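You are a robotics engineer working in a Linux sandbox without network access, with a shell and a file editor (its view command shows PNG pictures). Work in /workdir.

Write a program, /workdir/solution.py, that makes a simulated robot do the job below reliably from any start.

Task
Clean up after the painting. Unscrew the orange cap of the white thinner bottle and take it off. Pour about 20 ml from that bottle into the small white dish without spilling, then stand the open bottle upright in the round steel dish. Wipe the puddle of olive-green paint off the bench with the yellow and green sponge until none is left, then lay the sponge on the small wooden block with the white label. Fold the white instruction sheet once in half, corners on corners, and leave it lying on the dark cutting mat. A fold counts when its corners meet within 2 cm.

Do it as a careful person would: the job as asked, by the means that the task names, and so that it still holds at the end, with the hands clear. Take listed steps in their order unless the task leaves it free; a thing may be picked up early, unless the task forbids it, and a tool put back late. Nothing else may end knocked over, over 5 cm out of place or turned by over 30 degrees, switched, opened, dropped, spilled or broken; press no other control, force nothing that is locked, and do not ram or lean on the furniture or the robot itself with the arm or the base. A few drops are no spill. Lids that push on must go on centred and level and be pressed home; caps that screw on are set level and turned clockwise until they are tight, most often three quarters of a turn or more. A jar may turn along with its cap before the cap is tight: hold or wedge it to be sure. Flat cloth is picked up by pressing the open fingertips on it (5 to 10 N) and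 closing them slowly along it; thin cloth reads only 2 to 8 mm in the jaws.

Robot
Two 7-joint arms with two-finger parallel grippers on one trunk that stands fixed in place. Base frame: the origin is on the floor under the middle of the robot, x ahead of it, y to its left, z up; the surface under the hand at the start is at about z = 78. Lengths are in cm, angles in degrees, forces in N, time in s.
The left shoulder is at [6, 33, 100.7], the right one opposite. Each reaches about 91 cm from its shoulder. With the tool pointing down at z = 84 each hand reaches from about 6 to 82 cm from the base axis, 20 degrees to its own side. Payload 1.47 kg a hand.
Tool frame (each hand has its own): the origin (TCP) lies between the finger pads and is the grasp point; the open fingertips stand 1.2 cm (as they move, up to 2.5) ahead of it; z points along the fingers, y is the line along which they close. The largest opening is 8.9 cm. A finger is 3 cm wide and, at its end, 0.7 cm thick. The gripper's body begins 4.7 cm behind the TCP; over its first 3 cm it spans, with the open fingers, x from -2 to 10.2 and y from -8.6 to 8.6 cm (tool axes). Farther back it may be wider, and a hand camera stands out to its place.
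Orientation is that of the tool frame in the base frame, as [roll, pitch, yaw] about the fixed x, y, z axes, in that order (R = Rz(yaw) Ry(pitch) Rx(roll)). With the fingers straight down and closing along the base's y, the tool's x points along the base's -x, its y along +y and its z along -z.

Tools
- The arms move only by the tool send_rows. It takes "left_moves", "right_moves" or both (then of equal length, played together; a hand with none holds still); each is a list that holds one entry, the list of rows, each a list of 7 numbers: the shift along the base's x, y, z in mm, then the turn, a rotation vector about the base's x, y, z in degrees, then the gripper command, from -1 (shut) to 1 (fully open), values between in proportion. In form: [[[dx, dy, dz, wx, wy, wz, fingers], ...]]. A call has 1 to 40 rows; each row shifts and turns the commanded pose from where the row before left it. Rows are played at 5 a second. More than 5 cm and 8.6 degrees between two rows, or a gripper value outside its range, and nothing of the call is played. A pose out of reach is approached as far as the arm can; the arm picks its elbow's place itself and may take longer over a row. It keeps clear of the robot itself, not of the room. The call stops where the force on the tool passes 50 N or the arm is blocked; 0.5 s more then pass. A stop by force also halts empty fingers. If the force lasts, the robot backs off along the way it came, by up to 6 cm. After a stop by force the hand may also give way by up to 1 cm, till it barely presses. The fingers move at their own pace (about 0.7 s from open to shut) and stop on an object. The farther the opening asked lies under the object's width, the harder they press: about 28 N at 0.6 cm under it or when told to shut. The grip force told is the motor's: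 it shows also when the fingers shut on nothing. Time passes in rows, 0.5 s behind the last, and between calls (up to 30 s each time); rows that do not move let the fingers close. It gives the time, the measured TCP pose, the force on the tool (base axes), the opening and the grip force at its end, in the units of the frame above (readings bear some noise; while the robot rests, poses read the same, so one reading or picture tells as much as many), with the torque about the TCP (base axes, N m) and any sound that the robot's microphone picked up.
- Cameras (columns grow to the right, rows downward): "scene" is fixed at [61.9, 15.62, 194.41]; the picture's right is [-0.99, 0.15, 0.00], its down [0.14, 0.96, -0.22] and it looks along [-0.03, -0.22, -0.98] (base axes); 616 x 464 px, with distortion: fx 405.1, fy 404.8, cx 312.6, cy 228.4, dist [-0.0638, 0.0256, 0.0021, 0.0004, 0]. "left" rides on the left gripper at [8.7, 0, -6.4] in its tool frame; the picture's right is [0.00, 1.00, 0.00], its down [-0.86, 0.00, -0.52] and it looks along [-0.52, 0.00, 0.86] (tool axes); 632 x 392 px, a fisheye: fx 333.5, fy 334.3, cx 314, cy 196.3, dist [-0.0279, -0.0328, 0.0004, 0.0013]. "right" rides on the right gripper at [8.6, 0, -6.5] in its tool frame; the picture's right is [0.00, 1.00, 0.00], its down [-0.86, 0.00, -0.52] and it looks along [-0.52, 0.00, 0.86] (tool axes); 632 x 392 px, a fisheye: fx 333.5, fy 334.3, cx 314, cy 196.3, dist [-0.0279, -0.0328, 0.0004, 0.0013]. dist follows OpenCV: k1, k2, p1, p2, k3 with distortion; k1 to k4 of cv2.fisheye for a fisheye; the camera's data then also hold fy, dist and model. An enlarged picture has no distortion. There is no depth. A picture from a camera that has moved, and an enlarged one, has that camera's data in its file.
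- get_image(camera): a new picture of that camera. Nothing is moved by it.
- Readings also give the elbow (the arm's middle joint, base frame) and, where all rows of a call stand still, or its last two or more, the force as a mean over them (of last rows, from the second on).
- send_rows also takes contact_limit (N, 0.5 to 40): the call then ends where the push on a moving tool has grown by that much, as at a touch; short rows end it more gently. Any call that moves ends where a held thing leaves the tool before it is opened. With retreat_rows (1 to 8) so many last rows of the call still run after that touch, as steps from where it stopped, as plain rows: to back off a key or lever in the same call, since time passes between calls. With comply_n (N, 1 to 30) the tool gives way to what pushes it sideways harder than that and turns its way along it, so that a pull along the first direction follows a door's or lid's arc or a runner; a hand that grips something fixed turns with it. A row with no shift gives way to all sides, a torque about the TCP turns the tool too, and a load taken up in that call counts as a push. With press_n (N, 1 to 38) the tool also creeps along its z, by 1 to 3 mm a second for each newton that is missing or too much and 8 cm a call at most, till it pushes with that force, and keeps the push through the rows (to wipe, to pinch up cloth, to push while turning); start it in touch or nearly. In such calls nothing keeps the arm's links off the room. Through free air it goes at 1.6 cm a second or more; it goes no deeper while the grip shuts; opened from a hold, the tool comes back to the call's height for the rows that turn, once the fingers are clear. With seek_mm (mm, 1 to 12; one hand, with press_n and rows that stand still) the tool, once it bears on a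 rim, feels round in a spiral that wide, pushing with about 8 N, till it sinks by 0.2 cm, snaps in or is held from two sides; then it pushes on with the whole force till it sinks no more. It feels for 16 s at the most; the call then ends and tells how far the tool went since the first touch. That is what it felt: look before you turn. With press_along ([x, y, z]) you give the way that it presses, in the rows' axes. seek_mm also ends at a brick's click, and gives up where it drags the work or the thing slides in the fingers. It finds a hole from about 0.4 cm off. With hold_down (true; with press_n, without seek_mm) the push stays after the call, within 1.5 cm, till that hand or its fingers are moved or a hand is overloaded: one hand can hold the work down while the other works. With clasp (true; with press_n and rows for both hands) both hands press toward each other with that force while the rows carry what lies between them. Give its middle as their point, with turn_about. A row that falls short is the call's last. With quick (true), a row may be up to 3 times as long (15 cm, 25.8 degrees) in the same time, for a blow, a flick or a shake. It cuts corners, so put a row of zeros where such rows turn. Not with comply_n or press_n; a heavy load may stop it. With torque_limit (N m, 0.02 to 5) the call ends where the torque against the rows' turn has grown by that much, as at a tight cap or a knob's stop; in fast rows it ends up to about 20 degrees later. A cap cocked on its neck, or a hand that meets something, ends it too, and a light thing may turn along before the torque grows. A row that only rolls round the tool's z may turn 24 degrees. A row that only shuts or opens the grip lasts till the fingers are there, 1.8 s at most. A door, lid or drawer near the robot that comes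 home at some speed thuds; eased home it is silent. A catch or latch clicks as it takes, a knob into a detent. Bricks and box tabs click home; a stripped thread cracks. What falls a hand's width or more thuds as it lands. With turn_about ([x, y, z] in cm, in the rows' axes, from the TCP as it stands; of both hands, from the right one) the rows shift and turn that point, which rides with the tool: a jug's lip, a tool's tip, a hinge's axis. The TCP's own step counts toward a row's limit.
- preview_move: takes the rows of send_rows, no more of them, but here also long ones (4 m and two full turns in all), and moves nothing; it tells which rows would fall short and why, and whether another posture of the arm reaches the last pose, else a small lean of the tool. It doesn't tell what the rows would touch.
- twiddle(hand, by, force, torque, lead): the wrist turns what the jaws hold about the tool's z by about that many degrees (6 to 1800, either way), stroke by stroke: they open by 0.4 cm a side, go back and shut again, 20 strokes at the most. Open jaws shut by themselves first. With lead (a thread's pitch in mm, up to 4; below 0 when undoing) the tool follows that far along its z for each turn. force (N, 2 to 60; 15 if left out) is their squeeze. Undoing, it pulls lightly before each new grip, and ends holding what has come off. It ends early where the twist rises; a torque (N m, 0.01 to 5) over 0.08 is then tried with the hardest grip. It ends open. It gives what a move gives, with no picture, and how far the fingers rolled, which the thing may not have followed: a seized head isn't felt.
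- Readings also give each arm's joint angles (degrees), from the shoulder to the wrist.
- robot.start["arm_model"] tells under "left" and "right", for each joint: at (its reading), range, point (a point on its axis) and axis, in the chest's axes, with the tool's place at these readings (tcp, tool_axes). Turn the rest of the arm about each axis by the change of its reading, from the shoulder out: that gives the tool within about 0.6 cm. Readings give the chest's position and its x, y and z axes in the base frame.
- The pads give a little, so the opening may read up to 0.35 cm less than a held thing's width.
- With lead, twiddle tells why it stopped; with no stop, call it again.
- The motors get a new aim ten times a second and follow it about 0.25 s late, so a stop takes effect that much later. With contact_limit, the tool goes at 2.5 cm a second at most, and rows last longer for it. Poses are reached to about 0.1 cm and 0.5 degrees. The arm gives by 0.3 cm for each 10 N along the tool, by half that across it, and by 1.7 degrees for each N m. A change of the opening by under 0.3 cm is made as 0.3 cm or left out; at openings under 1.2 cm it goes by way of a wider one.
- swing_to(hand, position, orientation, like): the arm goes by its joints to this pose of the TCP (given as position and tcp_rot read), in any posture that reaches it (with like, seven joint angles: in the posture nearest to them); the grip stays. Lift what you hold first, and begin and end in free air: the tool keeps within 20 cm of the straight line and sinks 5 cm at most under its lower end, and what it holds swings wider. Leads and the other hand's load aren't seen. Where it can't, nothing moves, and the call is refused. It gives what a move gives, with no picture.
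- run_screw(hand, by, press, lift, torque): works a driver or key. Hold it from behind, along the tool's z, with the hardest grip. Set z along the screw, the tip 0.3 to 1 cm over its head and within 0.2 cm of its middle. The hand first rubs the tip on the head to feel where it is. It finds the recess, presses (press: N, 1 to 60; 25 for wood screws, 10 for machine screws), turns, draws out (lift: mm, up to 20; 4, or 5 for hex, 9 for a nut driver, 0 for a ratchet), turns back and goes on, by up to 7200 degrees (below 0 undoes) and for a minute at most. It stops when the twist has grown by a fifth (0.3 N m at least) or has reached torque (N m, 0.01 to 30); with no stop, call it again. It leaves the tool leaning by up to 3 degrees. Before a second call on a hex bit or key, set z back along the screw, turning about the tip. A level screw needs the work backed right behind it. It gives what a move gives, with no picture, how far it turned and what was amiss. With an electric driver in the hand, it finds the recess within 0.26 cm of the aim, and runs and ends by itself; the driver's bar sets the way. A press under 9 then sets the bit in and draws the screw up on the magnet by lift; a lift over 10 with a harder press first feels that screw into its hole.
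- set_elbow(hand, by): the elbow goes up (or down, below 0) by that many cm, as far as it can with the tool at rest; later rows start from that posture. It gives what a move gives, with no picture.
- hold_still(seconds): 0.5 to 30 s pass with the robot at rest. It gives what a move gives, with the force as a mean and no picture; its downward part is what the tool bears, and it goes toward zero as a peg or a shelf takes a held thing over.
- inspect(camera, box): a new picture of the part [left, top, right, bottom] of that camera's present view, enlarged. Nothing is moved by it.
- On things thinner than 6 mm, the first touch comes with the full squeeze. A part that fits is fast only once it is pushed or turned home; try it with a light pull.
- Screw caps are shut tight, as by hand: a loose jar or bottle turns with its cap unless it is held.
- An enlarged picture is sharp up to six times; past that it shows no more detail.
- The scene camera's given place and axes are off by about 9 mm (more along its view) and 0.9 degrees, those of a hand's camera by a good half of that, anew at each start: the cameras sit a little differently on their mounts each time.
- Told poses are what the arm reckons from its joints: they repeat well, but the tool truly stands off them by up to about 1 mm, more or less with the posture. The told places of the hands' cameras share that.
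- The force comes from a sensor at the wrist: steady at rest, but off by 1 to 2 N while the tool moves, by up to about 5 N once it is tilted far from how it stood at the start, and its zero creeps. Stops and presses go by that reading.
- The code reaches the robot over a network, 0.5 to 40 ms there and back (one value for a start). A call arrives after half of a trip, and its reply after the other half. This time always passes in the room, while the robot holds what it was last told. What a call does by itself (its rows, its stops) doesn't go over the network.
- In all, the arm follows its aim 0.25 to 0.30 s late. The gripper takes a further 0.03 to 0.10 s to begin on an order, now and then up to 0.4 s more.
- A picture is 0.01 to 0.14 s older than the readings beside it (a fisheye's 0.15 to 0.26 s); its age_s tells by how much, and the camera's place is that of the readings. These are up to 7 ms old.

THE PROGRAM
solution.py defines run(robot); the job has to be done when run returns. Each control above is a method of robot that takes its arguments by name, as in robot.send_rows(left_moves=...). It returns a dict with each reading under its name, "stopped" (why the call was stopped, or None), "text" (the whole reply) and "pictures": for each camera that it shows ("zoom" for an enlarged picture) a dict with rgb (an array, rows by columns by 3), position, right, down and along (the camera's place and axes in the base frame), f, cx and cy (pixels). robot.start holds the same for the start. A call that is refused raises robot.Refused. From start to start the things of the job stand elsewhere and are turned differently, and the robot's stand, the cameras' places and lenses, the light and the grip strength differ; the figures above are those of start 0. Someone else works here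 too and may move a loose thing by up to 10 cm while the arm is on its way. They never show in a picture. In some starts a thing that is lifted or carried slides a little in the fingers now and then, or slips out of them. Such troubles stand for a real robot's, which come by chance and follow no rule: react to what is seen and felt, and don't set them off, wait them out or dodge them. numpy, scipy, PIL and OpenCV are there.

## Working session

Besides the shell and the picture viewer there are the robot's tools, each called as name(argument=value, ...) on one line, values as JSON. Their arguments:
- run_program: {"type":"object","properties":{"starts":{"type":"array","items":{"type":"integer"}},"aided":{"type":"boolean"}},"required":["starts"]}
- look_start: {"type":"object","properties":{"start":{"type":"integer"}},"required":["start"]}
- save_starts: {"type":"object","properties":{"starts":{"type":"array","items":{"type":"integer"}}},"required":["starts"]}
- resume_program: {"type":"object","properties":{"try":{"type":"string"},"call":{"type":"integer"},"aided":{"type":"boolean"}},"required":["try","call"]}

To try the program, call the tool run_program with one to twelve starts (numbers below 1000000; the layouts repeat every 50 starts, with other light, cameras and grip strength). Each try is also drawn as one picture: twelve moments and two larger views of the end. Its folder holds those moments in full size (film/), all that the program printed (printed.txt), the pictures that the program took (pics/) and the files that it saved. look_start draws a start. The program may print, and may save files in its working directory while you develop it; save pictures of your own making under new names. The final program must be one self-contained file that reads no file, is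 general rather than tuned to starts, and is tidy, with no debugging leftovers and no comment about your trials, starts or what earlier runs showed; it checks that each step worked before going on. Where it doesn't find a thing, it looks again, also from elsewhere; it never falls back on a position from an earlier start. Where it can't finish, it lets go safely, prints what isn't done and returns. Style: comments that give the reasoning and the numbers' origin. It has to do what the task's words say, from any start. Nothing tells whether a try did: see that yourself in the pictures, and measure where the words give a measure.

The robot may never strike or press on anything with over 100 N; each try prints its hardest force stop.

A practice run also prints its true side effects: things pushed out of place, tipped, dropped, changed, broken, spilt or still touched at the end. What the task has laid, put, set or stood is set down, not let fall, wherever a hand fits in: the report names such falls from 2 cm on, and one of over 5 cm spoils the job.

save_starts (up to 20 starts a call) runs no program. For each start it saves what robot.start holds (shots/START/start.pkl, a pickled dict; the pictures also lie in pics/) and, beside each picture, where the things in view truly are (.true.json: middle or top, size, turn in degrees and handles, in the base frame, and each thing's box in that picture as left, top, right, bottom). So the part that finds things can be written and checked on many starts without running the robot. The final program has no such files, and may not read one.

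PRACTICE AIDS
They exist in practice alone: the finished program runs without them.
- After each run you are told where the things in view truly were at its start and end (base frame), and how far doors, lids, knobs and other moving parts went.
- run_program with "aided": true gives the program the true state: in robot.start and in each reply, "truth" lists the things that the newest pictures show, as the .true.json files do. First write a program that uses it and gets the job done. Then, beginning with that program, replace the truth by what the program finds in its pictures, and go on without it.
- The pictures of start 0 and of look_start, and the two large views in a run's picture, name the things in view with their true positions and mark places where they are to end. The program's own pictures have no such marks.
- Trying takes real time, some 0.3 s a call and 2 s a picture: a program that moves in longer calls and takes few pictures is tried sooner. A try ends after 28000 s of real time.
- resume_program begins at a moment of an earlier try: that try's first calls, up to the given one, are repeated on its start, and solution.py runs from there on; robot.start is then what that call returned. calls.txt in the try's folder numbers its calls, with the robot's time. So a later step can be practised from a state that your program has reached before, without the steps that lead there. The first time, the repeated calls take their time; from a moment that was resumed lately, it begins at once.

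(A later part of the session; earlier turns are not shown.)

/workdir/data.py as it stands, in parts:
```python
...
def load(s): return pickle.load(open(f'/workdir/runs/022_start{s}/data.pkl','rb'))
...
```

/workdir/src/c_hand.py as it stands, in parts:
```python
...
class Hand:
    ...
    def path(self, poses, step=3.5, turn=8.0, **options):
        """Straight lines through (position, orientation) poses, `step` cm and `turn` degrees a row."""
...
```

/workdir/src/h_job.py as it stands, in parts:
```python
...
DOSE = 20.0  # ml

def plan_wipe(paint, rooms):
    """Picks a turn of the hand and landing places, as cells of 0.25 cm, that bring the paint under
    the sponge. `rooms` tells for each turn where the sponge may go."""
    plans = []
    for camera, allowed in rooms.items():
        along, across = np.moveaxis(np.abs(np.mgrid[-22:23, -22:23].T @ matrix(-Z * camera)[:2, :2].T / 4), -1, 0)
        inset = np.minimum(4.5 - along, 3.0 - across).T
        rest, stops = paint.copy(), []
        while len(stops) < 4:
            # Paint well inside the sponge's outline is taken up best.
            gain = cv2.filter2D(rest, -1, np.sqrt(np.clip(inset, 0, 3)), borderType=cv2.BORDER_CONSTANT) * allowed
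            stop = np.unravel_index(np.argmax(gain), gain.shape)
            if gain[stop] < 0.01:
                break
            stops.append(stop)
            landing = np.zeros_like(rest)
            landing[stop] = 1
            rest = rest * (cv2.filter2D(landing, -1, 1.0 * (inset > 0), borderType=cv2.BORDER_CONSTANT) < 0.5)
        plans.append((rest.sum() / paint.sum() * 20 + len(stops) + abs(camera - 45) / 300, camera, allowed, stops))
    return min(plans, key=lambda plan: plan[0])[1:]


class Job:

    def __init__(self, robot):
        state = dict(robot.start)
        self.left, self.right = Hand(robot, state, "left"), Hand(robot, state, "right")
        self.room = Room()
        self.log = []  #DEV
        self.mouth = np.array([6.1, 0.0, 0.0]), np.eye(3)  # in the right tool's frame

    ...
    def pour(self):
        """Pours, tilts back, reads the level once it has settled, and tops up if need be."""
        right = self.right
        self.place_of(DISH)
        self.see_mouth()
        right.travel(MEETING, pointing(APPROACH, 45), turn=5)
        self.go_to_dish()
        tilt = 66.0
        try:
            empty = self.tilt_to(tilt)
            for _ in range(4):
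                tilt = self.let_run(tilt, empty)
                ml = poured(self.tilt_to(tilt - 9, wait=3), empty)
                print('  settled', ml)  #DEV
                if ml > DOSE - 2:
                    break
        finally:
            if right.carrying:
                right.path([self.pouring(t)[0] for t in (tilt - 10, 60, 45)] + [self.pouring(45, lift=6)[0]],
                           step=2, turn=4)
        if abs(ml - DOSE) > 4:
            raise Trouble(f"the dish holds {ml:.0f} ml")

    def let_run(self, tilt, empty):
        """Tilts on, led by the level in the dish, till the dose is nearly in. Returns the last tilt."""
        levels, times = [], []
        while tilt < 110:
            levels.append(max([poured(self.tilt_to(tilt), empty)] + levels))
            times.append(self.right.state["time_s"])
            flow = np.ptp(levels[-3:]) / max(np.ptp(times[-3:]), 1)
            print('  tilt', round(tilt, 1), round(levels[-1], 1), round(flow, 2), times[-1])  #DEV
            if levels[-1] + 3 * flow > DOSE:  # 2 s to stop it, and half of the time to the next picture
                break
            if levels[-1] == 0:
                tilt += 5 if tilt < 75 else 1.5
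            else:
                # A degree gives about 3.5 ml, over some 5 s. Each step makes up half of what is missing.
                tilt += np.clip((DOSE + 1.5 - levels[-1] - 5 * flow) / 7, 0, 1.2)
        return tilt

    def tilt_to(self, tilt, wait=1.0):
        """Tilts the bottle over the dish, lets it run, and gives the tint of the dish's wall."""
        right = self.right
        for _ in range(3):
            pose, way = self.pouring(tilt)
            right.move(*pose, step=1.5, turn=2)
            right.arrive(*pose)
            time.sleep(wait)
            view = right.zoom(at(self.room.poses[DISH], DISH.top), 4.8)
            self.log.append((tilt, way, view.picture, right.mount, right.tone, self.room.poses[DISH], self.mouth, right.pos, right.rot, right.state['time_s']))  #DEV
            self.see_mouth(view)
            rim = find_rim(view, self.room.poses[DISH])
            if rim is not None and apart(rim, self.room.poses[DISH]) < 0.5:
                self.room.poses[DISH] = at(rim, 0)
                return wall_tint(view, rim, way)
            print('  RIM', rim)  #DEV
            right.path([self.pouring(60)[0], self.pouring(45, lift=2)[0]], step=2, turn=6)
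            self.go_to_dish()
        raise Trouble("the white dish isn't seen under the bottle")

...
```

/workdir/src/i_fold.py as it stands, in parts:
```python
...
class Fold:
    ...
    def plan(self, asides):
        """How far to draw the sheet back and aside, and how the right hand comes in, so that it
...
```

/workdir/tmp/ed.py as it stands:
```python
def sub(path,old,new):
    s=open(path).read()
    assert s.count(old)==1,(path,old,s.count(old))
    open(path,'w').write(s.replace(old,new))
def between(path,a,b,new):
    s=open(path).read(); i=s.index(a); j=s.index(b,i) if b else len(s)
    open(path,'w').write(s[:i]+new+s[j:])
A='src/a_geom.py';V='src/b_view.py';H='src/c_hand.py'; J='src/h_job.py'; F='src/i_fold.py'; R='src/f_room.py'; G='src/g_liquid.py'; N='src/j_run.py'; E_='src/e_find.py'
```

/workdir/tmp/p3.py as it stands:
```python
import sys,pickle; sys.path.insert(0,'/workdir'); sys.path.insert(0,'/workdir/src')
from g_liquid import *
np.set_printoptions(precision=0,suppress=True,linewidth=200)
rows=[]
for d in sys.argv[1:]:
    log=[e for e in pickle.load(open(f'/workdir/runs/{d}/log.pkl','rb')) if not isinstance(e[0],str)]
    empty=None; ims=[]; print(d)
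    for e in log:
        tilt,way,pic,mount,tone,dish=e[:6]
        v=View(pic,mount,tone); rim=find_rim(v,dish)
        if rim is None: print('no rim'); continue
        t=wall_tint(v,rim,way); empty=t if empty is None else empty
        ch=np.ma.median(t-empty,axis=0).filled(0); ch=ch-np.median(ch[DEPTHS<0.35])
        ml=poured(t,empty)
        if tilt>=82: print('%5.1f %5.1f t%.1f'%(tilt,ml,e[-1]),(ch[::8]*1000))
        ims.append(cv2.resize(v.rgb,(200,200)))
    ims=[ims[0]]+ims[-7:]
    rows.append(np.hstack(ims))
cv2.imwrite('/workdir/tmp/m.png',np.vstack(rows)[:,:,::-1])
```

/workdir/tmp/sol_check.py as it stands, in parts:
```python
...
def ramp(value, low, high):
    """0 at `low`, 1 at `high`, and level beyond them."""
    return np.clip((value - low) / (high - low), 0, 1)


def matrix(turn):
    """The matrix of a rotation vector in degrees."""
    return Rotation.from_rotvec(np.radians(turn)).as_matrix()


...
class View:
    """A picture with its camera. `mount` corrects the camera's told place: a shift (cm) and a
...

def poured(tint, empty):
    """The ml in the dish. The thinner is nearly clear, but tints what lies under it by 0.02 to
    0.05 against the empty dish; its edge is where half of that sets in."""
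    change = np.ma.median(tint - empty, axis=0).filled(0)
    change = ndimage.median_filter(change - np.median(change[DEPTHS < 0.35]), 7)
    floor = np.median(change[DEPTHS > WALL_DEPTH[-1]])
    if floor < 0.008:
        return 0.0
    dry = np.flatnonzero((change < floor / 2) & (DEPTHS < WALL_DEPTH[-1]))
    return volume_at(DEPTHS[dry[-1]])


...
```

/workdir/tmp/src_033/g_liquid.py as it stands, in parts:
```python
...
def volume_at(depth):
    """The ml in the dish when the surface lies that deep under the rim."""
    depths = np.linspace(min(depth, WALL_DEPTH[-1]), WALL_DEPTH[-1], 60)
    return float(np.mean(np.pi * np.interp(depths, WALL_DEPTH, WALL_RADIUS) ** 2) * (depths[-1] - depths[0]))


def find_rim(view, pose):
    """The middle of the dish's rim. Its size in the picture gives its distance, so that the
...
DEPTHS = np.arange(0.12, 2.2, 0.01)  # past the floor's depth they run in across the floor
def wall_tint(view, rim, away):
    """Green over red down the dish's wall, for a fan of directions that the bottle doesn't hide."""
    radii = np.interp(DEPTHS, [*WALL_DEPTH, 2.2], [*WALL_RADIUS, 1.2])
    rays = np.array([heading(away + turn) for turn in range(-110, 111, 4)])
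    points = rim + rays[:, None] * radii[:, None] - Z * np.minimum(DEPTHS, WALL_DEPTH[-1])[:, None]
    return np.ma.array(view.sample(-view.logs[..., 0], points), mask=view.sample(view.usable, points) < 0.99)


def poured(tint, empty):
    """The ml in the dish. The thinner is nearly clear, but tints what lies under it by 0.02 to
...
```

```bash
cd /workdir; cat > tmp/wl.sh <<'E'
#!/bin/bash
# wl.sh RUN [extra exclude]: compact whole-job logs
for d in /workdir/runs/$1_start*; do echo "== $(basename $d)"; grep -v -E "  found |calib|changed by as much|  dab|  press|  end 0|  mouth|DONE|  hold|set down True|twiddle|sides|covered|printed|tilt [0-9.]* 0.0 0.0|${2:-zzzz}" $d/log.txt | sed 's/np.float64//g; s/array//g; s/[][,]/ /g; s/\(\.[0-9][0-9]\)[0-9]*/\1/g; s/  */ /g' | cut -c1-170 | awk '/^ tilt/{printf "%s|%s|%s ",$2,$3,$4; t=1; next} {if(t)print ""; t=0; print}'; done
E
chmod +x tmp/wl.sh; tmp/wl.sh 034; cat > tmp/trace.py <<'E'
import sys,pickle,numpy as np
np.set_printoptions(precision=0,suppress=True,linewidth=200)
T=pickle.load(open(f'/workdir/runs/{sys.argv[1]}/trace.pkl','rb')); a,b=float(sys.argv[3]),float(sys.argv[4])
for i,(name,side,t,pos,rot,q,el,w,F,stop,fn) in enumerate(T):
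    if side[0]==sys.argv[2] and a<=t<=b and name not in('inspect','get_image'): print(i+1,name[:6],t,pos,'q',q,'el',el)
E
python tmp/trace.py 034_start36 r 30 150 | head -24; python tmp/trace.py 034_start36 r 190 300 | tail -16
```

```text
== 034_start12
86.5|0.6|0.11 87.7|5.9|1.19 88.9|14.7|2.82 
 settled 17.82
88.9|17.6|0.0 89.5|23.0|2.08 
 settled 22.13
 paint 0 25.14 273.8
 plan 120 ( 43.61 0.34 ) 
 paint 1 0.06 304.4
 plan 30 ( 46.36 4.09 ) 
 paint 2 0.10 333.6
 plan 30 ( 45.86 4.34 ) 
 paint 3 0.06 359.8
 plan 30 ( 45.86 4.59 ) 
 paint 4 0.05 386.0
 plan 30 ( 46.11 4.84 ) 
 paint 5 0.05 413.9
 plan 30 ( 46.11 5.09 ) 
 paint 6 0.0 442.0
 lying (( 36.07 -17.9 25.97 ) (0.86)) 36.02 -17.81 26.32 
 plan (1 2.5 0 46) 2.28
 mismatch 0.09
The job is done.
== 034_start23
88.0|4.3|0.89 89.2|9.1|1.86 89.6|15.2|2.28 
 settled 18.08
 paint 0 29.39 280.8
 plan 30 ( 37.89 6.8 ) ( 40.14 3.55 ) ( 38.14 11.05 ) 
 paint 1 0.32 336.4
 plan 30 ( 42.14 4.05 ) 
 paint 2 0.16 360.2
 plan 30 ( 40.14 4.3 ) 
 paint 3 0.0 383.4
 lying (( 29.04 -30.82 99.01 ) (0.90)) 28.96 -30.81 99.25 
 plan (-1 2.5 -40 46) 1.03
 mismatch 6.32e-14
The job is done.
== 034_start36
86.5|6.4|1.31 87.7|8.6|1.76 88.3|9.9|0.7 89.4|12.1|0.7 90.3|15.2|1.09 90.4|22.7|2.16 
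 settled 25.74
FAIL pouring 20 ml into the white dish Trouble('the dish holds 26 ml') "/workdir/src/j_run.py" line 14 in attempt step(*arguments) ~~~~^^^^^^^^^^^^ 
 paint 0 28.59 273.8
 plan 30 ( 37.59 11.48 ) ( 40.09 6.98 ) ( 33.34 9.73 ) 
 paint 1 0.55 330.2
 plan 30 ( 40.34 6.98 ) ( 38.84 12.98 ) 
 paint 2 0.69 363.9
 plan 30 ( 40.34 7.23 ) 
 paint 3 0.80 387.3
 plan 30 ( 40.09 7.48 ) 
 paint 4 0.37 412.5
 plan 30 ( 40.84 8.23 ) 
 paint 5 0.29 436.2
 plan 30 ( 41.34 8.48 ) 
 paint 6 0.07 460.8
 plan 30 ( 41.34 8.48 ) 
 paint 7 0.05 484.6
 plan 30 ( 41.34 8.73 ) 
 paint 8 0.0 509.9
 lying (( 41.8 -18.55 31.43 ) (0.82)) 41.66 -18.48 211.03 
 plan (0 2.5 0 46) 2.28
 mismatch 0.22
Not done: pouring 20 ml into the white dish (the dish holds 26 ml)
== 034_start8
86.5|5.7|1.14 87.7|11.4|2.32 87.7|14.2|1.73 87.7|14.2|0.57 88.3|14.2|0.0 89.4|20.5|1.29 
 settled 23.23
 paint 0 71.39 234.6
 plan 0 ( 37.42 11.54 ) ( 38.92 7.54 ) ( 37.67 15.29 ) 
 paint 1 0.0 290.1
 lying (( 40.89 -3.09 164.42 ) (0.94)) 40.75 -2.98 -15.15 
 plan (0 2.5 -20 46) 1.69
 mismatch 0.09
The job is done.
23 send_r 46.7 [ 42. -25. 108.] q [ 25. -30. -24. 130.  18.  71. -82.] el [ -3. -39. 128.]
24 send_r 49.1 [ 50.   3. 100.] q [ 45.   3. -15. 122.  67.  40. -98.] el [ 12. -30. 130.]
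25 send_r 50.9 [51.  5. 98.] q [  36.   16.  -15.  129.  118.   76. -147.] el [ 17. -27. 128.]
26 send_r 52.4 [52. 12. 98.] q [  42.   22.  -13.  119.  125.   70. -145.] el [ 19. -23. 126.]
27 send_r 54.3 [52. 12. 98.] q [  42.   22.  -13.  120.  125.   70. -146.] el [ 19. -23. 126.]
39 send_r 114.3 [52. 12. 98.] q [ 54.  16. -17. 108.  63.  36. -87.] el [ 15. -23. 127.]
40 send_r 119.7 [ 20. -34.  90.] q [   8.  -45.  -49.  162.    0.   85. -131.] el [-12. -39. 124.]
42 send_r 121.5 [ 29. -31.  88.] q [  29.  -27.  -54.  155.   15.   71. -135.] el [ -1. -42. 128.]
43 send_r 124.2 [ 29. -31.  85.] q [  21.  -34.  -37.  164.    1.   57. -120.] el [ -5. -41. 127.]
45 send_r 126.8 [ 29. -31.  85.] q [  21.  -34.  -37.  164.    1.   56. -120.] el [ -5. -40. 127.]
47 send_r 129.6 [ 29. -32.  84.] q [  19.  -36.  -33.  167.   -2.   53. -117.] el [ -6. -40. 127.]
49 send_r 132.4 [ 29. -32.  84.] q [  18.  -37.  -28.  169.   -5.   51. -112.] el [ -6. -40. 127.]
51 send_r 134.8 [ 29. -32.  84.] q [  17.  -38.  -27.  170.   -6.   51. -111.] el [ -7. -39. 127.]
53 send_r 137.5 [ 29. -32.  84.] q [  17.  -38.  -26.  170.   -7.   50. -109.] el [ -7. -39. 127.]
55 send_r 139.9 [ 29. -32.  84.] q [  17.  -38.  -24.  170.   -8.   49. -108.] el [ -7. -39. 127.]
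57 send_r 142.6 [ 29. -32.  84.] q [  16.  -39.  -23.  171.   -9.   49. -106.] el [ -8. -39. 126.]
59 send_r 145.1 [ 29. -32.  84.] q [  16.  -40.  -21.  171.   -9.   49. -105.] el [ -8. -39. 126.]
61 send_r 147.5 [ 29. -32.  84.] q [  16.  -41.  -19.  171.  -10.   50. -103.] el [ -8. -39. 126.]
63 send_r 150.0 [ 29. -32.  85.] q [  16.  -42.  -18.  172.  -11.   50. -102.] el [ -9. -39. 126.]
116 send_r 253.9 [30. 18. 98.] q [ 34.  22.  38.  92. -14.  71.  14.] el [ 16. -22. 126.]
117 send_r 254.8 [30. 18. 94.] q [ 33.  23.  37.  97. -15.  65.  14.] el [ 17. -22. 126.]
119 send_r 256.1 [30. 18. 92.] q [ 34.  25.  36.  97. -16.  64.  16.] el [ 18. -21. 125.]
120 send_r 261.1 [30. 18. 81.] q [ 37.  33.  32. 103. -22.  50.  19.] el [ 20. -19. 123.]
121 send_r 262.2 [30. 18. 82.] q [ 37.  33.  32. 103. -22.  50.  19.] el [ 20. -19. 123.]
122 send_r 263.6 [30. 18. 87.] q [ 35.  28.  34. 101. -19.  56.  17.] el [ 19. -20. 124.]
123 send_r 264.7 [30. 18. 92.] q [ 35.  25.  36.  98. -16.  63.  15.] el [ 18. -21. 126.]
124 send_r 267.9 [ 38. -11.  92.] q [ 11. -13.  22. 138.   6.  54. -30.] el [  4. -31. 130.]
128 send_r 278.6 [ 38. -11.  87.] q [  8.  -8.  26. 142.   5.  46.   0.] el [  6. -31. 130.]
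129 send_r 281.5 [38. 11. 83.] q [ 25.  28.  32. 109. -20.  48.  38.] el [ 21. -23. 125.]
130 send_r 282.8 [38. 12. 82.] q [ 26.  29.  32. 109. -20.  48.  38.] el [ 21. -23. 124.]
131 send_r 291.4 [38. 11. 82.] q [ 26.  29.  30. 109. -19.  48.  37.] el [ 21. -23. 124.]
132 send_r 292.3 [38. 11. 82.] q [ 27.  29.  30. 109. -20.  48.  38.] el [ 21. -22. 124.]
133 send_r 293.7 [38. 11. 87.] q [ 26.  24.  33. 107. -16.  54.  36.] el [ 19. -24. 126.]
134 send_r 295.2 [40.  7. 83.] q [ 21.  24.  30. 114. -16.  47.  31.] el [ 20. -25. 126.]
135 send_r 296.5 [40.  7. 82.] q [ 22.  25.  30. 114. -17.  46.  31.] el [ 20. -24. 125.]
```

```bash
cd /workdir && cat > tmp/showpaint.py <<'E'
import pickle,cv2,numpy as np,sys
rows=[]
for d in sys.argv[1:]:
    log=[e for e in pickle.load(open(f'/workdir/runs/{d}/log.pkl','rb')) if isinstance(e[0],str) and e[0]=='paint']
    pick=log if len(log)<=4 else [log[0],log[1],log[len(log)//2],log[-1]]
    ims=[]
    for e in pick:
        im=np.clip(e[1]*(110/np.median(e[1][...,0])),0,255).astype(np.uint8); ims.append(im[8:-8,8:-8])
    ims+= [np.zeros_like(ims[0])]*(4-len(ims)); rows.append(np.hstack(ims))
cv2.imwrite('/workdir/tmp/m.png',np.vstack(rows)[:,:,::-1])
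E
python tmp/showpaint.py 034_start12 034_start36 034_start8; sed -i 's/if tilt>=82/if ml>0/' tmp/p3.py; cp tmp/m.png tmp/m1.png; python tmp/p3.py 034_start8 034_start36 034_start12 034_start23
```

```text
034_start8
 86.5   5.7 t150.4 [-0. -0. -0. -1. -1. -1. -2. -4. -2. -3. -0. -1.  2. -2.  1. -2. -2.  1.  0. 13. 20. 19. 16. 15. -1. 10.]
 87.7  11.4 t152.8 [ 1.  0.  1.  0. -1.  0. -1. -1. -2. -2.  2.  0. -0. -0.  1. 12. 22. 33. 33. 36. 35. 36. 33. 34. 32. 30.]
 87.7  14.2 t155.3 [ 0. -0.  0.  2.  2.  2.  0. -2. -2. -0. -0.  2.  1.  5. 13. 27. 36. 39. 42. 41. 44. 40. 39. 38. 28. 36.]
 87.7  13.9 t157.7 [ 1. -0.  0. -0.  1.  1. -0. -3. -4. -3.  1. -0.  1.  2.  9. 24. 35. 40. 46. 45. 41. 37. 37. 36. 31. 33.]
 88.3  13.1 t160.2 [ 0.  1. -1. -1. -1. -1. -3. -4. -4. -3.  0. -1. -1.  2. 12. 21. 34. 41. 43. 42. 38. 42. 40. 37. 37. 33.]
 89.4  20.5 t162.6 [  2.  -1.   1.   0.   0.   1.  -1.  -3.  -4.  -4.  -1.   9.  39.  73. 104. 100.  91.  82.  76.  75.  56.  47.  41.  42.  36.  40.]
 80.4  23.2 t165.8 [ -0.  -1.   2.  -0.  -0.   0.  -1.  -3.  -2.  -4.  15.  75. 139. 141. 121. 101.  97.  88.  83.  80.  65.  51.  41.  39.  38.  37.]
034_start36
 86.5   6.4 t150.0 [-0.  0.  0. -0. -2. -1. -3. -1. -4. -3. -3. -3. -4. -4. -5. -4. -4. -1.  8. 12. 12. 17. 19. 19. 18. 18.]
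 87.7   8.6 t152.4 [-0.  0. -0. -0. -3. -3. -3. -3. -5. -4. -5. -4. -5. -7. -3. -2.  5. 15. 24. 28. 28. 25. 27. 32. 32. 29.]
 88.3   9.9 t154.9 [ 0.  0. -1. -1. -2. -2. -3. -3. -4. -3. -3. -4. -4. -6. -0.  4. 14. 24. 28. 34. 33. 32. 36. 39. 39. 41.]
 89.4  12.1 t157.4 [ 0.  1. -0.  0. -0. -2. -2. -4. -5. -3. -3. -4. -4.  1. 10. 18. 29. 35. 37. 40. 38. 36. 44. 45. 43. 43.]
 90.3  15.2 t159.8 [ 1.  1. -0.  0. -2. -3. -3. -4. -4. -3. -2.  1.  4. 12. 26. 32. 36. 42. 48. 51. 41. 45. 44. 45. 49. 46.]
 90.4  22.7 t162.3 [  0.   1.  -0.  -0.  -1.  -3.  -3.  -3.  -3.  -0.  13.  52. 102. 107.  99.  93.  86.  84.  76.  70.  61.  52.  50.  50.  50.  50.]
 81.4  25.7 t165.5 [ -1.   1.  -1.  -1.  -2.  -3.  -3.  -3.   2.  27.  79. 135. 141. 125. 106.  93.  86.  81.  76.  70.  57.  47.  43.  42.  44.  47.]
034_start12
 86.5   0.6 t177.4 [ -3.  -2.   2.   1.   3.  -2.  -1.  -4.  -2.   1.   0.  -1.   1.   1.   1.   2.  -2.  -9. -15. -15.   1.   5.   7.  12.  12.  10.]
 87.7   5.9 t179.8 [-3. -3.  3.  4.  4. -2. -1. -0. -1.  2. -1.  1.  0. -3. -7. -9. -3.  2.  8. 19. 29. 27. 31. 30. 27. 29.]
 88.9  14.7 t182.4 [-0. -1.  1.  3.  3.  1. -0. -2. -4.  1. -3. -0. -1.  1. 18. 35. 44. 47. 44. 47. 40. 40. 38. 40. 39. 34.]
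 79.9  17.8 t185.8 [  0.  -3.   0.   1.   4.  -1.   4.   5.   0.   4.   3.  -2.   7.  41. 101. 144. 141. 120. 107.  96.  71.  61.  49.  46.  48.  51.]
 88.9  17.6 t191.0 [ -2.  -1.   2.   2.   4.  -1.  -2.  -1.  -2.   3.  -1.  -3.   7.  36.  88. 136. 141. 127. 111.  98.  74.  63.  48.  46.  45.  46.]
 89.5  23.0 t193.6 [ -1.  -1.   2.   4.   3.  -0.   1.  -1.  -2.   3.  17.  77. 144. 143. 131. 121. 112. 106.  96.  89.  69.  53.  52.  46.  44.  51.]
 80.5  22.1 t196.9 [ -1.  -3.   1.   1.   2.  -1.   0.  -2.  -2.  -1.   5.  41. 104. 150. 141. 121. 105.  97.  90.  84.  64.  56.  43.  45.  44.  47.]
034_start23
 88.0   4.3 t173.2 [ 1. -0.  0. -0. -1. -1. -0. -1. -0. -1. -2.  0. -1. -1. -2. -1. -1. -3. -0.  7. 22. 20. 20. 20. 18. 20.]
 89.2   9.1 t175.7 [ 1.  0.  0. -1.  1.  1.  1.  0.  0.  0. -1. -1. -0. -1. -5. -5.  4. 18. 30. 34. 37. 35. 31. 31. 31. 33.]
 89.6  15.2 t178.0 [ 0.  0.  0. -1. -0.  1.  0.  0. -0. -1. -2. -4. -1.  6. 24. 34. 39. 41. 41. 45. 46. 47. 42. 40. 39. 27.]
 80.6  18.1 t181.3 [  1.   0.   0.  -1.  -1.   0.  -1.  -1.  -2.  -1.  -2.  -3.  10.  49. 111. 144. 131. 113. 100.  93.  75.  64.  47.  46.  45.  47.]
```

View /workdir/tmp/m1.png

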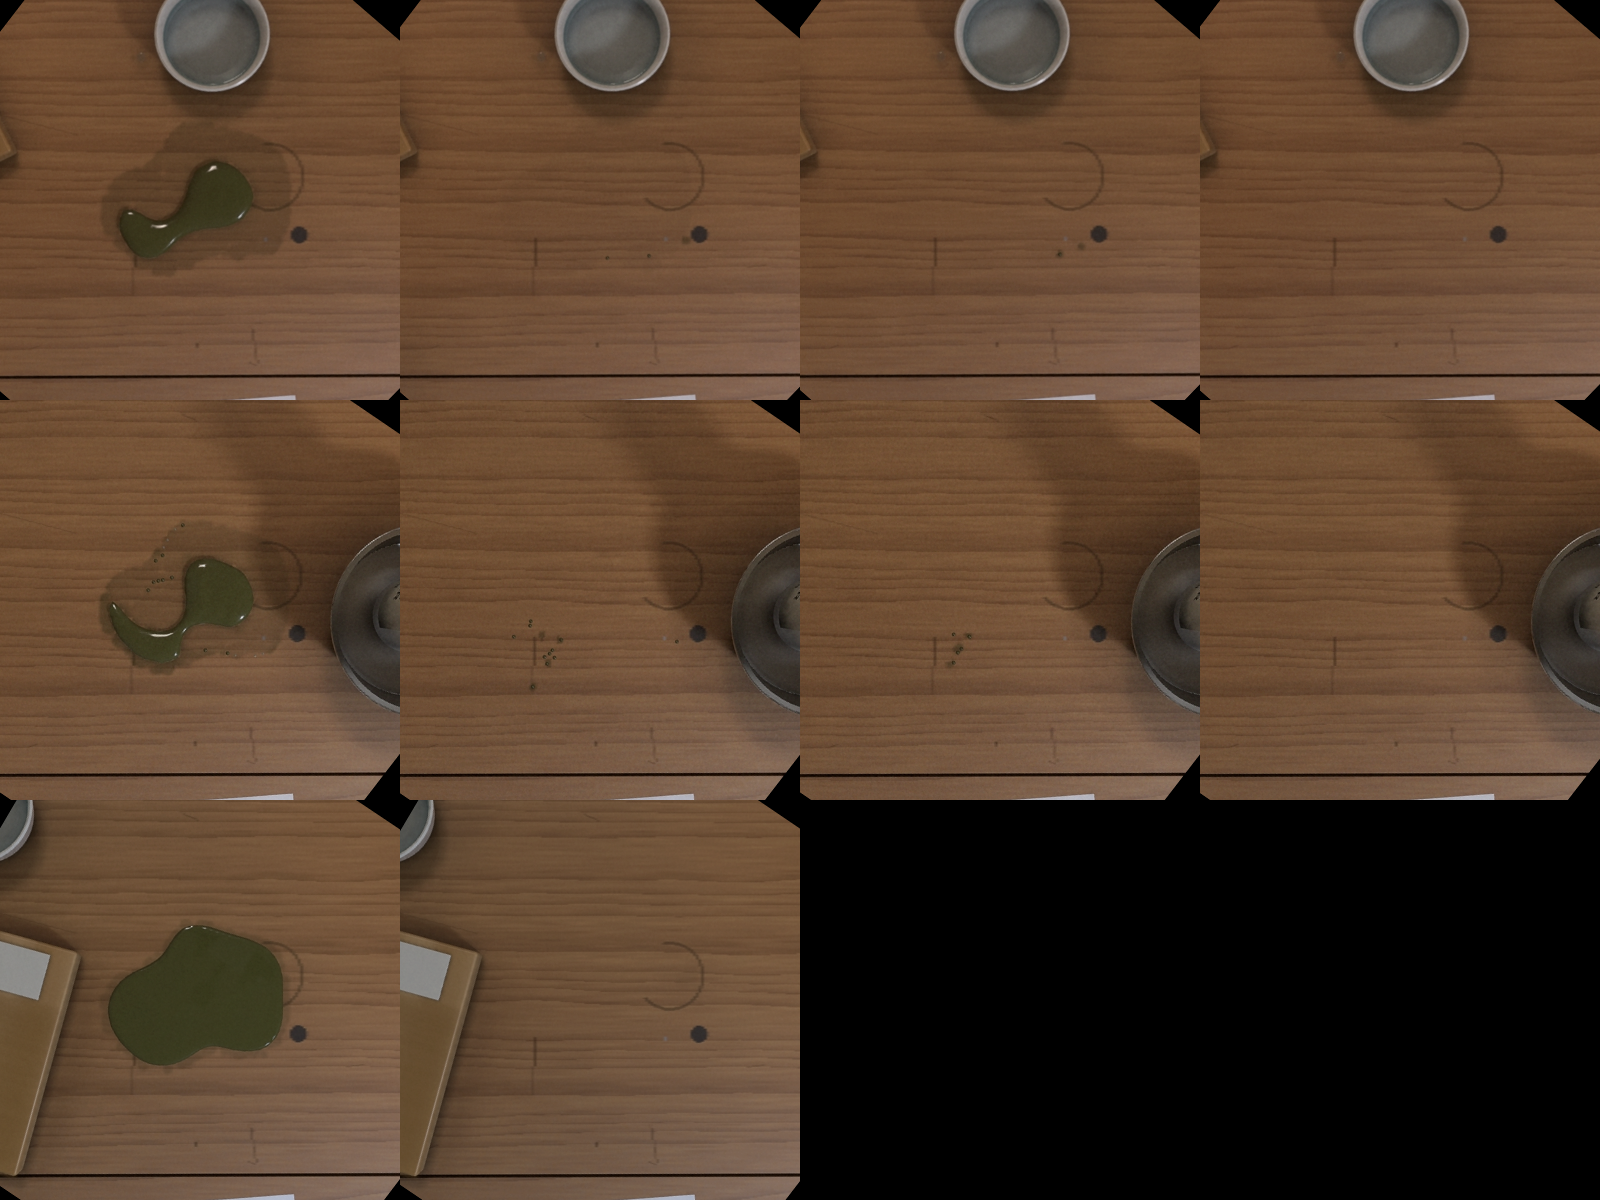

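```bash
cd /workdir && cat > tmp/p4.py <<'E'
import sys,pickle; sys.path.insert(0,'/workdir'); sys.path.insert(0,'/workdir/src')
from g_liquid import *
def poured2(tint, empty):
    change = np.ma.median(tint - empty, axis=0).filled(0)
    change = ndimage.median_filter(change - np.median(change[DEPTHS < 0.35]), 7)
    if change.max() < 0.015: return 0.0,0
    return volume_at(DEPTHS[np.argmax(change>change.max()/2)]),change.max()
for d in sys.argv[1:]:
    log=[e for e in pickle.load(open(f'/workdir/runs/{d}/log.pkl','rb')) if not isinstance(e[0],str)]
    empty=None; out=[]
    for e in log:
        tilt,way,pic,mount,tone,dish=e[:6]
        v=View(pic,mount,tone); rim=find_rim(v,dish)
        if rim is None: continue
        t=wall_tint(v,rim,way); empty=t if empty is None else empty
        m,pk=poured2(t,empty)
        if m>0 or poured(t,empty)>0: out.append('%.1f@%.0f: %.1f(%d)'%(tilt,e[-1]%100,m,pk*1000))
    print(d,'  '.join(out))
E
python tmp/p4.py 033_start1 033_start9 033_start12 033_start23 034_start8 034_start36 034_start12 034_start23; python - <<'E'
import sys,pickle; sys.path.insert(0,'/workdir'); sys.path.insert(0,'/workdir/src')
import cv2,numpy as np
log=[e for e in pickle.load(open(f'/workdir/runs/034_start8/log.pkl','rb')) if not isinstance(e[0],str)]
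ims=[log[k][2]['rgb'] for k in (-4,-3,-2,-1)]; print(ims[0].shape)
ims=[cv2.resize(np.clip(i*1.5,0,255).astype(np.uint8),(600,600),interpolation=cv2.INTER_CUBIC) for i in ims]
cv2.imwrite('/workdir/tmp/m.png',np.vstack([np.hstack(ims[:2]),np.hstack(ims[2:])])[:,:,::-1])
E
```

```text
033_start1 88.0@72: 5.2(24)  89.6@76: 9.9(40)  91.0@80: 15.2(47)  91.6@83: 18.4(109)  83.0@88: 20.0(147)  83.0@93: 20.0(148)
033_start9 88.0@79: 0.4(26)  90.0@83: 5.9(40)  91.6@86: 13.1(47)  92.5@90: 18.4(95)  83.9@94: 21.0(149)  83.9@100: 21.3(148)
033_start12 86.0@66: 0.0(0)  87.6@69: 4.5(18)  89.6@73: 11.6(39)  90.7@76: 17.6(89)  91.1@80: 21.6(101)  82.5@84: 24.6(143)  82.5@90: 24.9(148)
033_start23 86.0@63: 0.0(0)  88.0@67: 7.2(30)  89.6@70: 13.1(42)  90.5@74: 16.2(52)  91.0@77: 20.8(110)  82.4@81: 21.9(146)  82.4@87: 22.4(147)
034_start8 86.5@50: 5.0(19)  87.7@53: 10.9(36)  87.7@55: 13.4(42)  87.7@58: 12.6(46)  88.3@60: 12.4(43)  89.4@63: 17.8(107)  80.4@66: 21.0(144)
034_start36 86.5@50: 5.7(19)  87.7@52: 8.4(32)  88.3@55: 9.4(42)  89.4@57: 11.9(44)  90.3@60: 14.2(51)  90.4@62: 20.8(106)  81.4@66: 23.5(142)
034_start12 86.5@77: 0.0(0)  87.7@80: 5.0(34)  88.9@82: 14.2(46)  79.9@86: 15.5(146)  88.9@91: 14.9(142)  89.5@94: 21.0(144)  80.5@97: 19.7(149)
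034_start23 88.0@73: 4.0(21)  89.2@76: 8.6(36)  89.6@78: 14.7(45)  80.6@81: 16.0(142)
(632, 632, 3)
```

View /workdir/tmp/m.png

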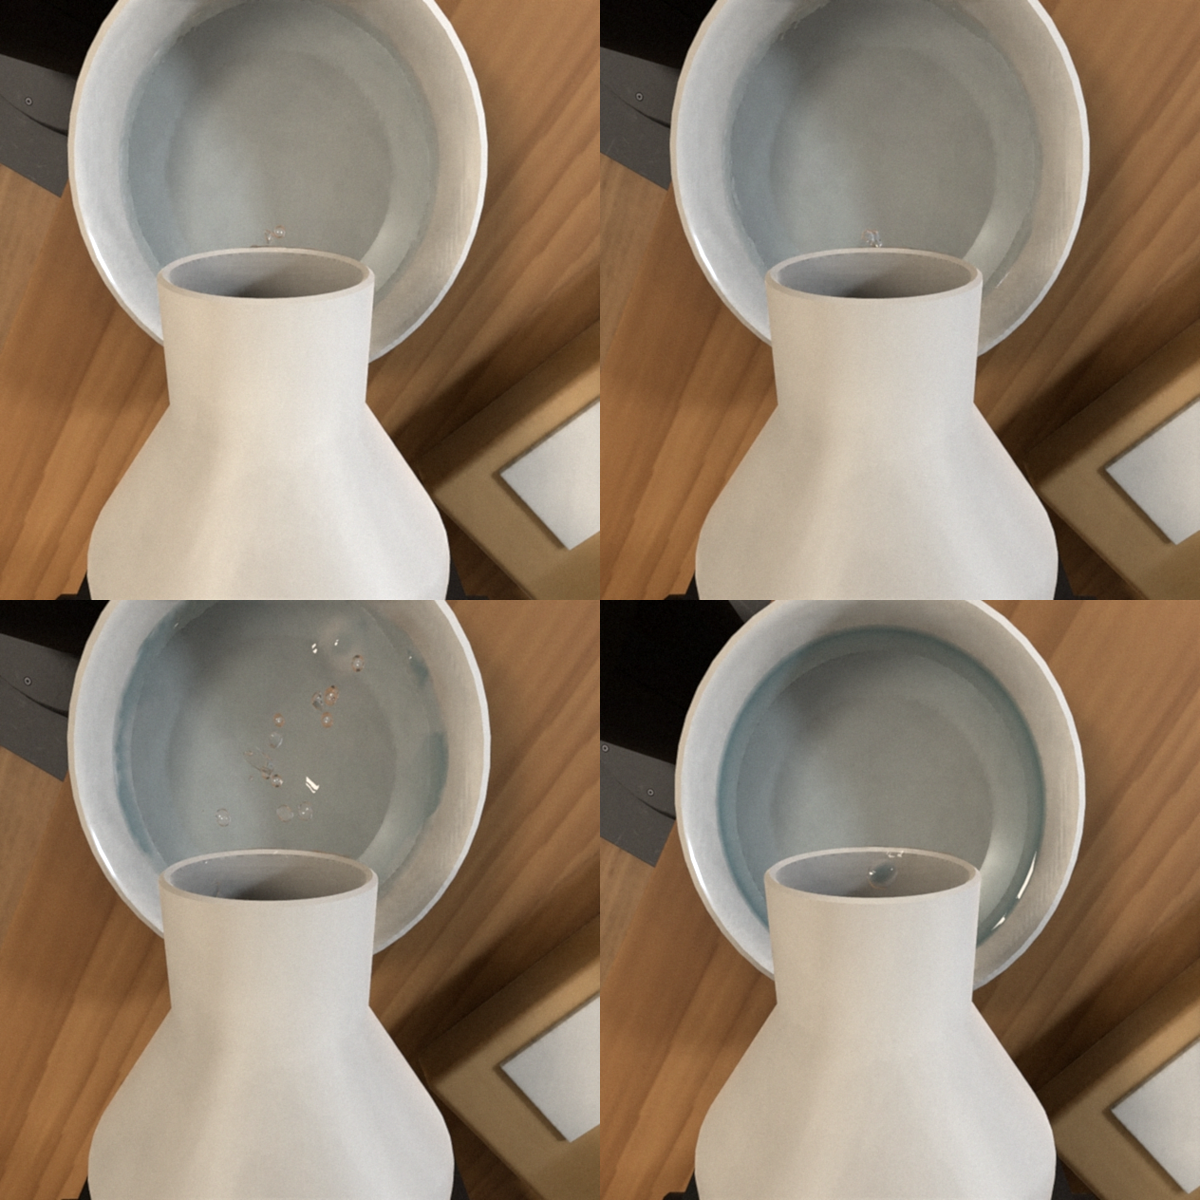

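```bash
cd /workdir && python - <<'E'
import sys; sys.path.insert(0,'tmp')
from ed import *
between(G,'def poured(tint',None,'''def poured(tint, empty):
    """The ml in the dish. The thinner is nearly clear, but tints what lies under it by 0.02 to
    0.15 against the empty dish; its edge is where a quarter of the strongest tint sets in."""
    change = np.ma.median(tint - empty, axis=0).filled(0)
    change = ndimage.median_filter(change - np.median(change[DEPTHS < 0.35]), 7)
    if change.max() < 0.018:
        return 0.0
    dry = np.flatnonzero(change[:np.argmax(change)] < max(change.max() / 4, 0.009))
    return volume_at(DEPTHS[dry[-1]]) if len(dry) else 0.0
''')
between(J,'''            if levels[-1] + 3 * flow > DOSE:''','''        return tilt

    def tilt_to''','''            if levels[-1] + 2.2 * max(flow, 1.2) > DOSE:  # 1.5 s to stop it, and half of a step's time
                break
            # A degree gives about 4 ml. The tilt keeps growing: once the stream stalls, it starts with a gulp.
            tilt += 0.5 if levels[-1] > 0 else 1 if tilt > 77 else 3
''')
sub(J,"def tilt_to(self, tilt, wait=1.0):","def tilt_to(self, tilt, wait=0.0):")
sub(J,"if ml > DOSE - 2:","if ml > DOSE - 2.7:")
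sub(J,"if abs(ml - DOSE) > 4:","if abs(ml - DOSE) > DOSE / 4:")
between(J,'def plan_wipe','class Job','''def plan_wipe(paint, rooms, end):
    """Picks a turn of the hand and landing places, as cells of 0.25 cm, that bring the paint under
    the sponge. `rooms` tells for each turn where the sponge may go, `end` which end to prefer."""
    plans = []
    for camera, allowed in rooms.items():
        along, across = np.tensordot(matrix(-Z * camera)[:2, :2], np.mgrid[-22:23, -22:23] / 4, 1)
        inset = np.minimum(4.5 - np.abs(along), 3.0 - np.abs(across))
        # Paint is taken up best well inside the outline, but not under the middle, which the jaws squeeze.
        uptake = np.sqrt(np.clip(inset, 0, 3)) * (1 + ramp(np.abs(along), 1, 2.7) + 0.02 * end * along)
        rest, stops = paint.copy(), []
        while len(stops) < 4:
            gain = cv2.filter2D(rest, -1, uptake, borderType=cv2.BORDER_CONSTANT) * allowed
            stop = np.unravel_index(np.argmax(gain), gain.shape)
            if gain[stop] < 0.01:
                break
            stops.append(stop)
            landing = np.zeros_like(rest)
            landing[stop] = 1
            rest = rest * (cv2.filter2D(landing, -1, 1.0 * (inset > 0), borderType=cv2.BORDER_CONSTANT) < 0.5)
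        plans.append((rest.sum() / paint.sum() * 20 + len(stops) + abs(camera - 45) / 300, camera, allowed, stops))
    return min(plans, key=lambda plan: plan[0])[1:]


''')
E
grep -n "def wipe" -A28 src/h_job.py; python tmp/p3.py 034_start8 034_start36 033_start12 | cut -c1-22 | tr '\n' ' '
```

```text
454:    def wipe(self):
455-        right, room = self.right, self.room
456-        if room.puddle is None:
457-            raise Trouble("no puddle was found")
458-        middle = room.puddle.mean(0)
459-        self.take_sponge()
460-        aside = at(middle - 22 * Y, 87.5)
461-        self.carry(right, aside, right.rot, 4.0, 6.0, SPONGE)
462-        for round_ in range(9):
463-            grid, paint = self.paint_left(middle)
464-            print('  paint', round_, round(paint.sum() / 16, 3), right.state['time_s'])  #DEV
465-            if paint.sum() == 0:
466-                return
467-            camera, allowed, stops = plan_wipe(paint, {camera: self.wiping_room(grid, camera) for camera in range(-90, 181, 30)})
468-            print('  plan', camera, [grid[stop][:2] for stop in stops])  #DEV
469-            if not stops:
470-                break
471-            rot = pointing(camera)
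472-            right.travel(aside, rot)
473-            for stop in stops:
474-                self.rub(grid[stop], grid[allowed], rot, 2.5 if round_ == 0 else 1.5)
475-            right.travel(aside, rot, step=2.5)
476-        raise Trouble(f"about {paint.sum() / 16:.1f} square cm of paint are left")
477-
478-    def rub(self, spot, allowed, rot, radius):
479-        """Lands the sponge on the paint, which soaks up the bulk, and then wipes in slow rounds:
480-        a straight or fast stroke would only push beads of paint ahead of it."""
481-        right = self.right
482-        right.path([(at(spot, 87.0), rot), (at(spot, 82.6), rot)], step=2.5)
034_start8  86.5   5.2 t150.4 [-0  87.7  14.2 t152.8 [ 1  87.7  15.2 t155.3 [ 0  87.7  14.4 t157.7 [ 1  88.3  14.9 t160.2 [ 0  89.4  20.0 t162.6 [    80.4  22.4 t165.8 [ - 034_start36  86.5   6.4 t150.0 [-0  87.7  10.1 t152.4 [-0  88.3  11.1 t154.9 [ 0  89.4  14.7 t157.4 [ 0  90.3  16.8 t159.8 [ 1  90.4  22.4 t162.3 [    81.4  25.2 t165.5 [ - 033_start12  87.6   5.0 t169.2 [ -  89.6  13.1 t172.7 [-2  90.7  18.9 t176.3 [-0  91.1  23.5 t179.9 [ -  82.5  26.3 t184.5 [ -  82.5  26.6 t190.1 [   
```

```bash
cd /workdir && for d in runs/03[34]_start* runs/024_start*; do echo "$(basename $d): $(grep -E '  found (cap|sponge|sheet)' $d/log.txt | sed 's/np.float64//g; s/found //; s/\] \[.*//; s/[][]//g; s/\(\.[0-9]\)[0-9]*/\1/g; s/  */ /g' | sort -s -k1,1 | tr '\n' ';')"; done; sed -n 28,48p src/f_room.py; grep -n "def place_of" -A16 src/h_job.py
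```

```text
033_start1:  cap 43. -27.1 0. ; cap 42.8 -27.1 0. ; cap 39.8 -17.3 0. ; sheet 65.7 -2.5 4.0; sheet 65.7 -2.4 4.1; sponge 30.7 33.6 152.2; sponge 30.7 33.5 152.6;
033_start12:  cap 46.5 -40.6 0. ; cap 46.4 -40.6 0. ; cap 46.2 -12.0 0. ; sheet 70.5 -2.3 4.2; sheet 70.6 -2.3 4.1; sheet 71.8 -4.9 7.9 ; sheet 71.8 -5. 7.6; sponge 37.2 23.2 87.7;
033_start23:  cap 47.0 -38.7 0. ; cap 46.9 -38.7 0. ; cap 36.9 -19.4 0. ; sheet 65.6 2.5 4.0; sheet 65.6 2.5 3.9; sheet 67. -0.2 3.8; sheet 67.1 -1.0 4.6; sheet 68.2 -1.3 5.1; sponge 27.2 36.1 60.1; sponge 27.3 36.0 60.0;
033_start9:  cap 46.7 -39.6 0. ; cap 46.6 -39.6 0. ; cap 36.8 -19.3 0. ; sheet 65.6 -2.4 4.0; sheet 65.6 -2.4 3.9; sponge 25.3 32.1 87.6 ; sponge 25.3 32.1 87.5; sponge 29.4 24.5 164.9;
034_start12:  cap 46.5 -40.6 0. ; cap 46.4 -40.6 0. ; cap 46.3 -12.0 0. ; sheet 70.5 -2.3 4.2; sheet 70.6 -2.3 4.2; sponge 37.2 23.2 88. ; sponge 37.4 23.3 87.9 ;
034_start23:  cap 47.0 -38.7 0. ; cap 46.8 -38.7 0. ; cap 37.0 -19.5 0. ; sheet 65.6 2.6 4.1 ; sheet 65.6 2.5 4.0; sponge 27.2 36.0 60.0; sponge 27.4 36.1 60.2; sponge 31.5 22.4 165.7;
034_start36:  cap 46.7 3.0 0. ; cap 46.7 3.0 0. ; sheet 65.7 7.5 4.2; sheet 65.8 7.5 4.1; sponge 38.2 41.0 -0.1; sponge 38.3 41.1 -0.0; sponge 30.2 18.2 59.9;
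034_start8:  cap 42.2 -21.5 0. ; cap 42.0 -21.4 0. ; sheet 65.6 7.6 4.1; sheet 65.6 7.5 4.0; sponge 27.0 19.8 70.3; sponge 27.2 19.7 70.4;
024_start0: 
024_start12: 
024_start19: 
024_start5: 
    is 24.7 cm behind the TCP, and the forearm joins it 7.6 cm off the tool's axis."""
    wrist = pos - 24.7 * rot[:, 2]
    elbow = (shoulder + wrist) / 2 + 15 * Z
    side = np.cross(rot[:, 2], np.cross(elbow - wrist, rot[:, 2]))
    joint = wrist + 7.6 * side / np.linalg.norm(side)
    return np.array([wrist + 9 * rot[:, 2], wrist, joint, joint + 0.2 * (elbow - joint), joint + 0.4 * (elbow - joint)])


class Room:
    """Where the things are, as last seen, and where the bench is bare."""

    def __init__(self):
        self.poses, self.lookalikes, self.taken = {}, {}, dict(ROOM_TAKEN)
        self.bench = self.bare = self.puddle = None

    def map_bench(self, views):
        plans = [Plan(view, (48, 0), (32, 62), BENCH, 0.5) for view in views]
        votes = sum(plan.seen * plan.draw(wood(*view.tints)) for plan, view in zip(plans, views))
        self.bench = plans[0].points
        bare = votes > 0.5 * sum(plan.seen for plan in plans) + 0.01
        self.bare = ndimage.binary_closing(bare, np.ones((3, 3)))  # closes the joints between planks
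73:    def place_of(self, shape):
74-        """The thing's pose; if it hasn't been seen yet, the free hands look from other places."""
75-        if shape not in self.room.poses:
76-            views = []
77-            for hand in self.left, self.right:
78-                if not hand.carrying:
79-                    for y in 44.0, 24.0, 4.0:
80-                        hand.travel(np.array([34.0, y * hand.sign, 108.0]), pointing(0, 10))
81-                        views.append(hand.look())
82-                    hand.park()
83-            if not self.room.learn(shape, views):
84-                raise Trouble(f"the {shape.name} can't be found")
85-        return self.room.poses[shape]
86-
87-    def spot(self, hand, shape):
88-        """Finds the thing anew from where the hand is; failing that, from higher up on either side."""
89-        old, pos, rot = self.room.poses[shape], hand.pos, hand.rotgrep: runs/024_start0/log.txt: No such file or directory
grep: runs/024_start12/log.txt: No such file or directory
grep: runs/024_start19/log.txt: No such file or directory
grep: runs/024_start5/log.txt: No such file or directory
```

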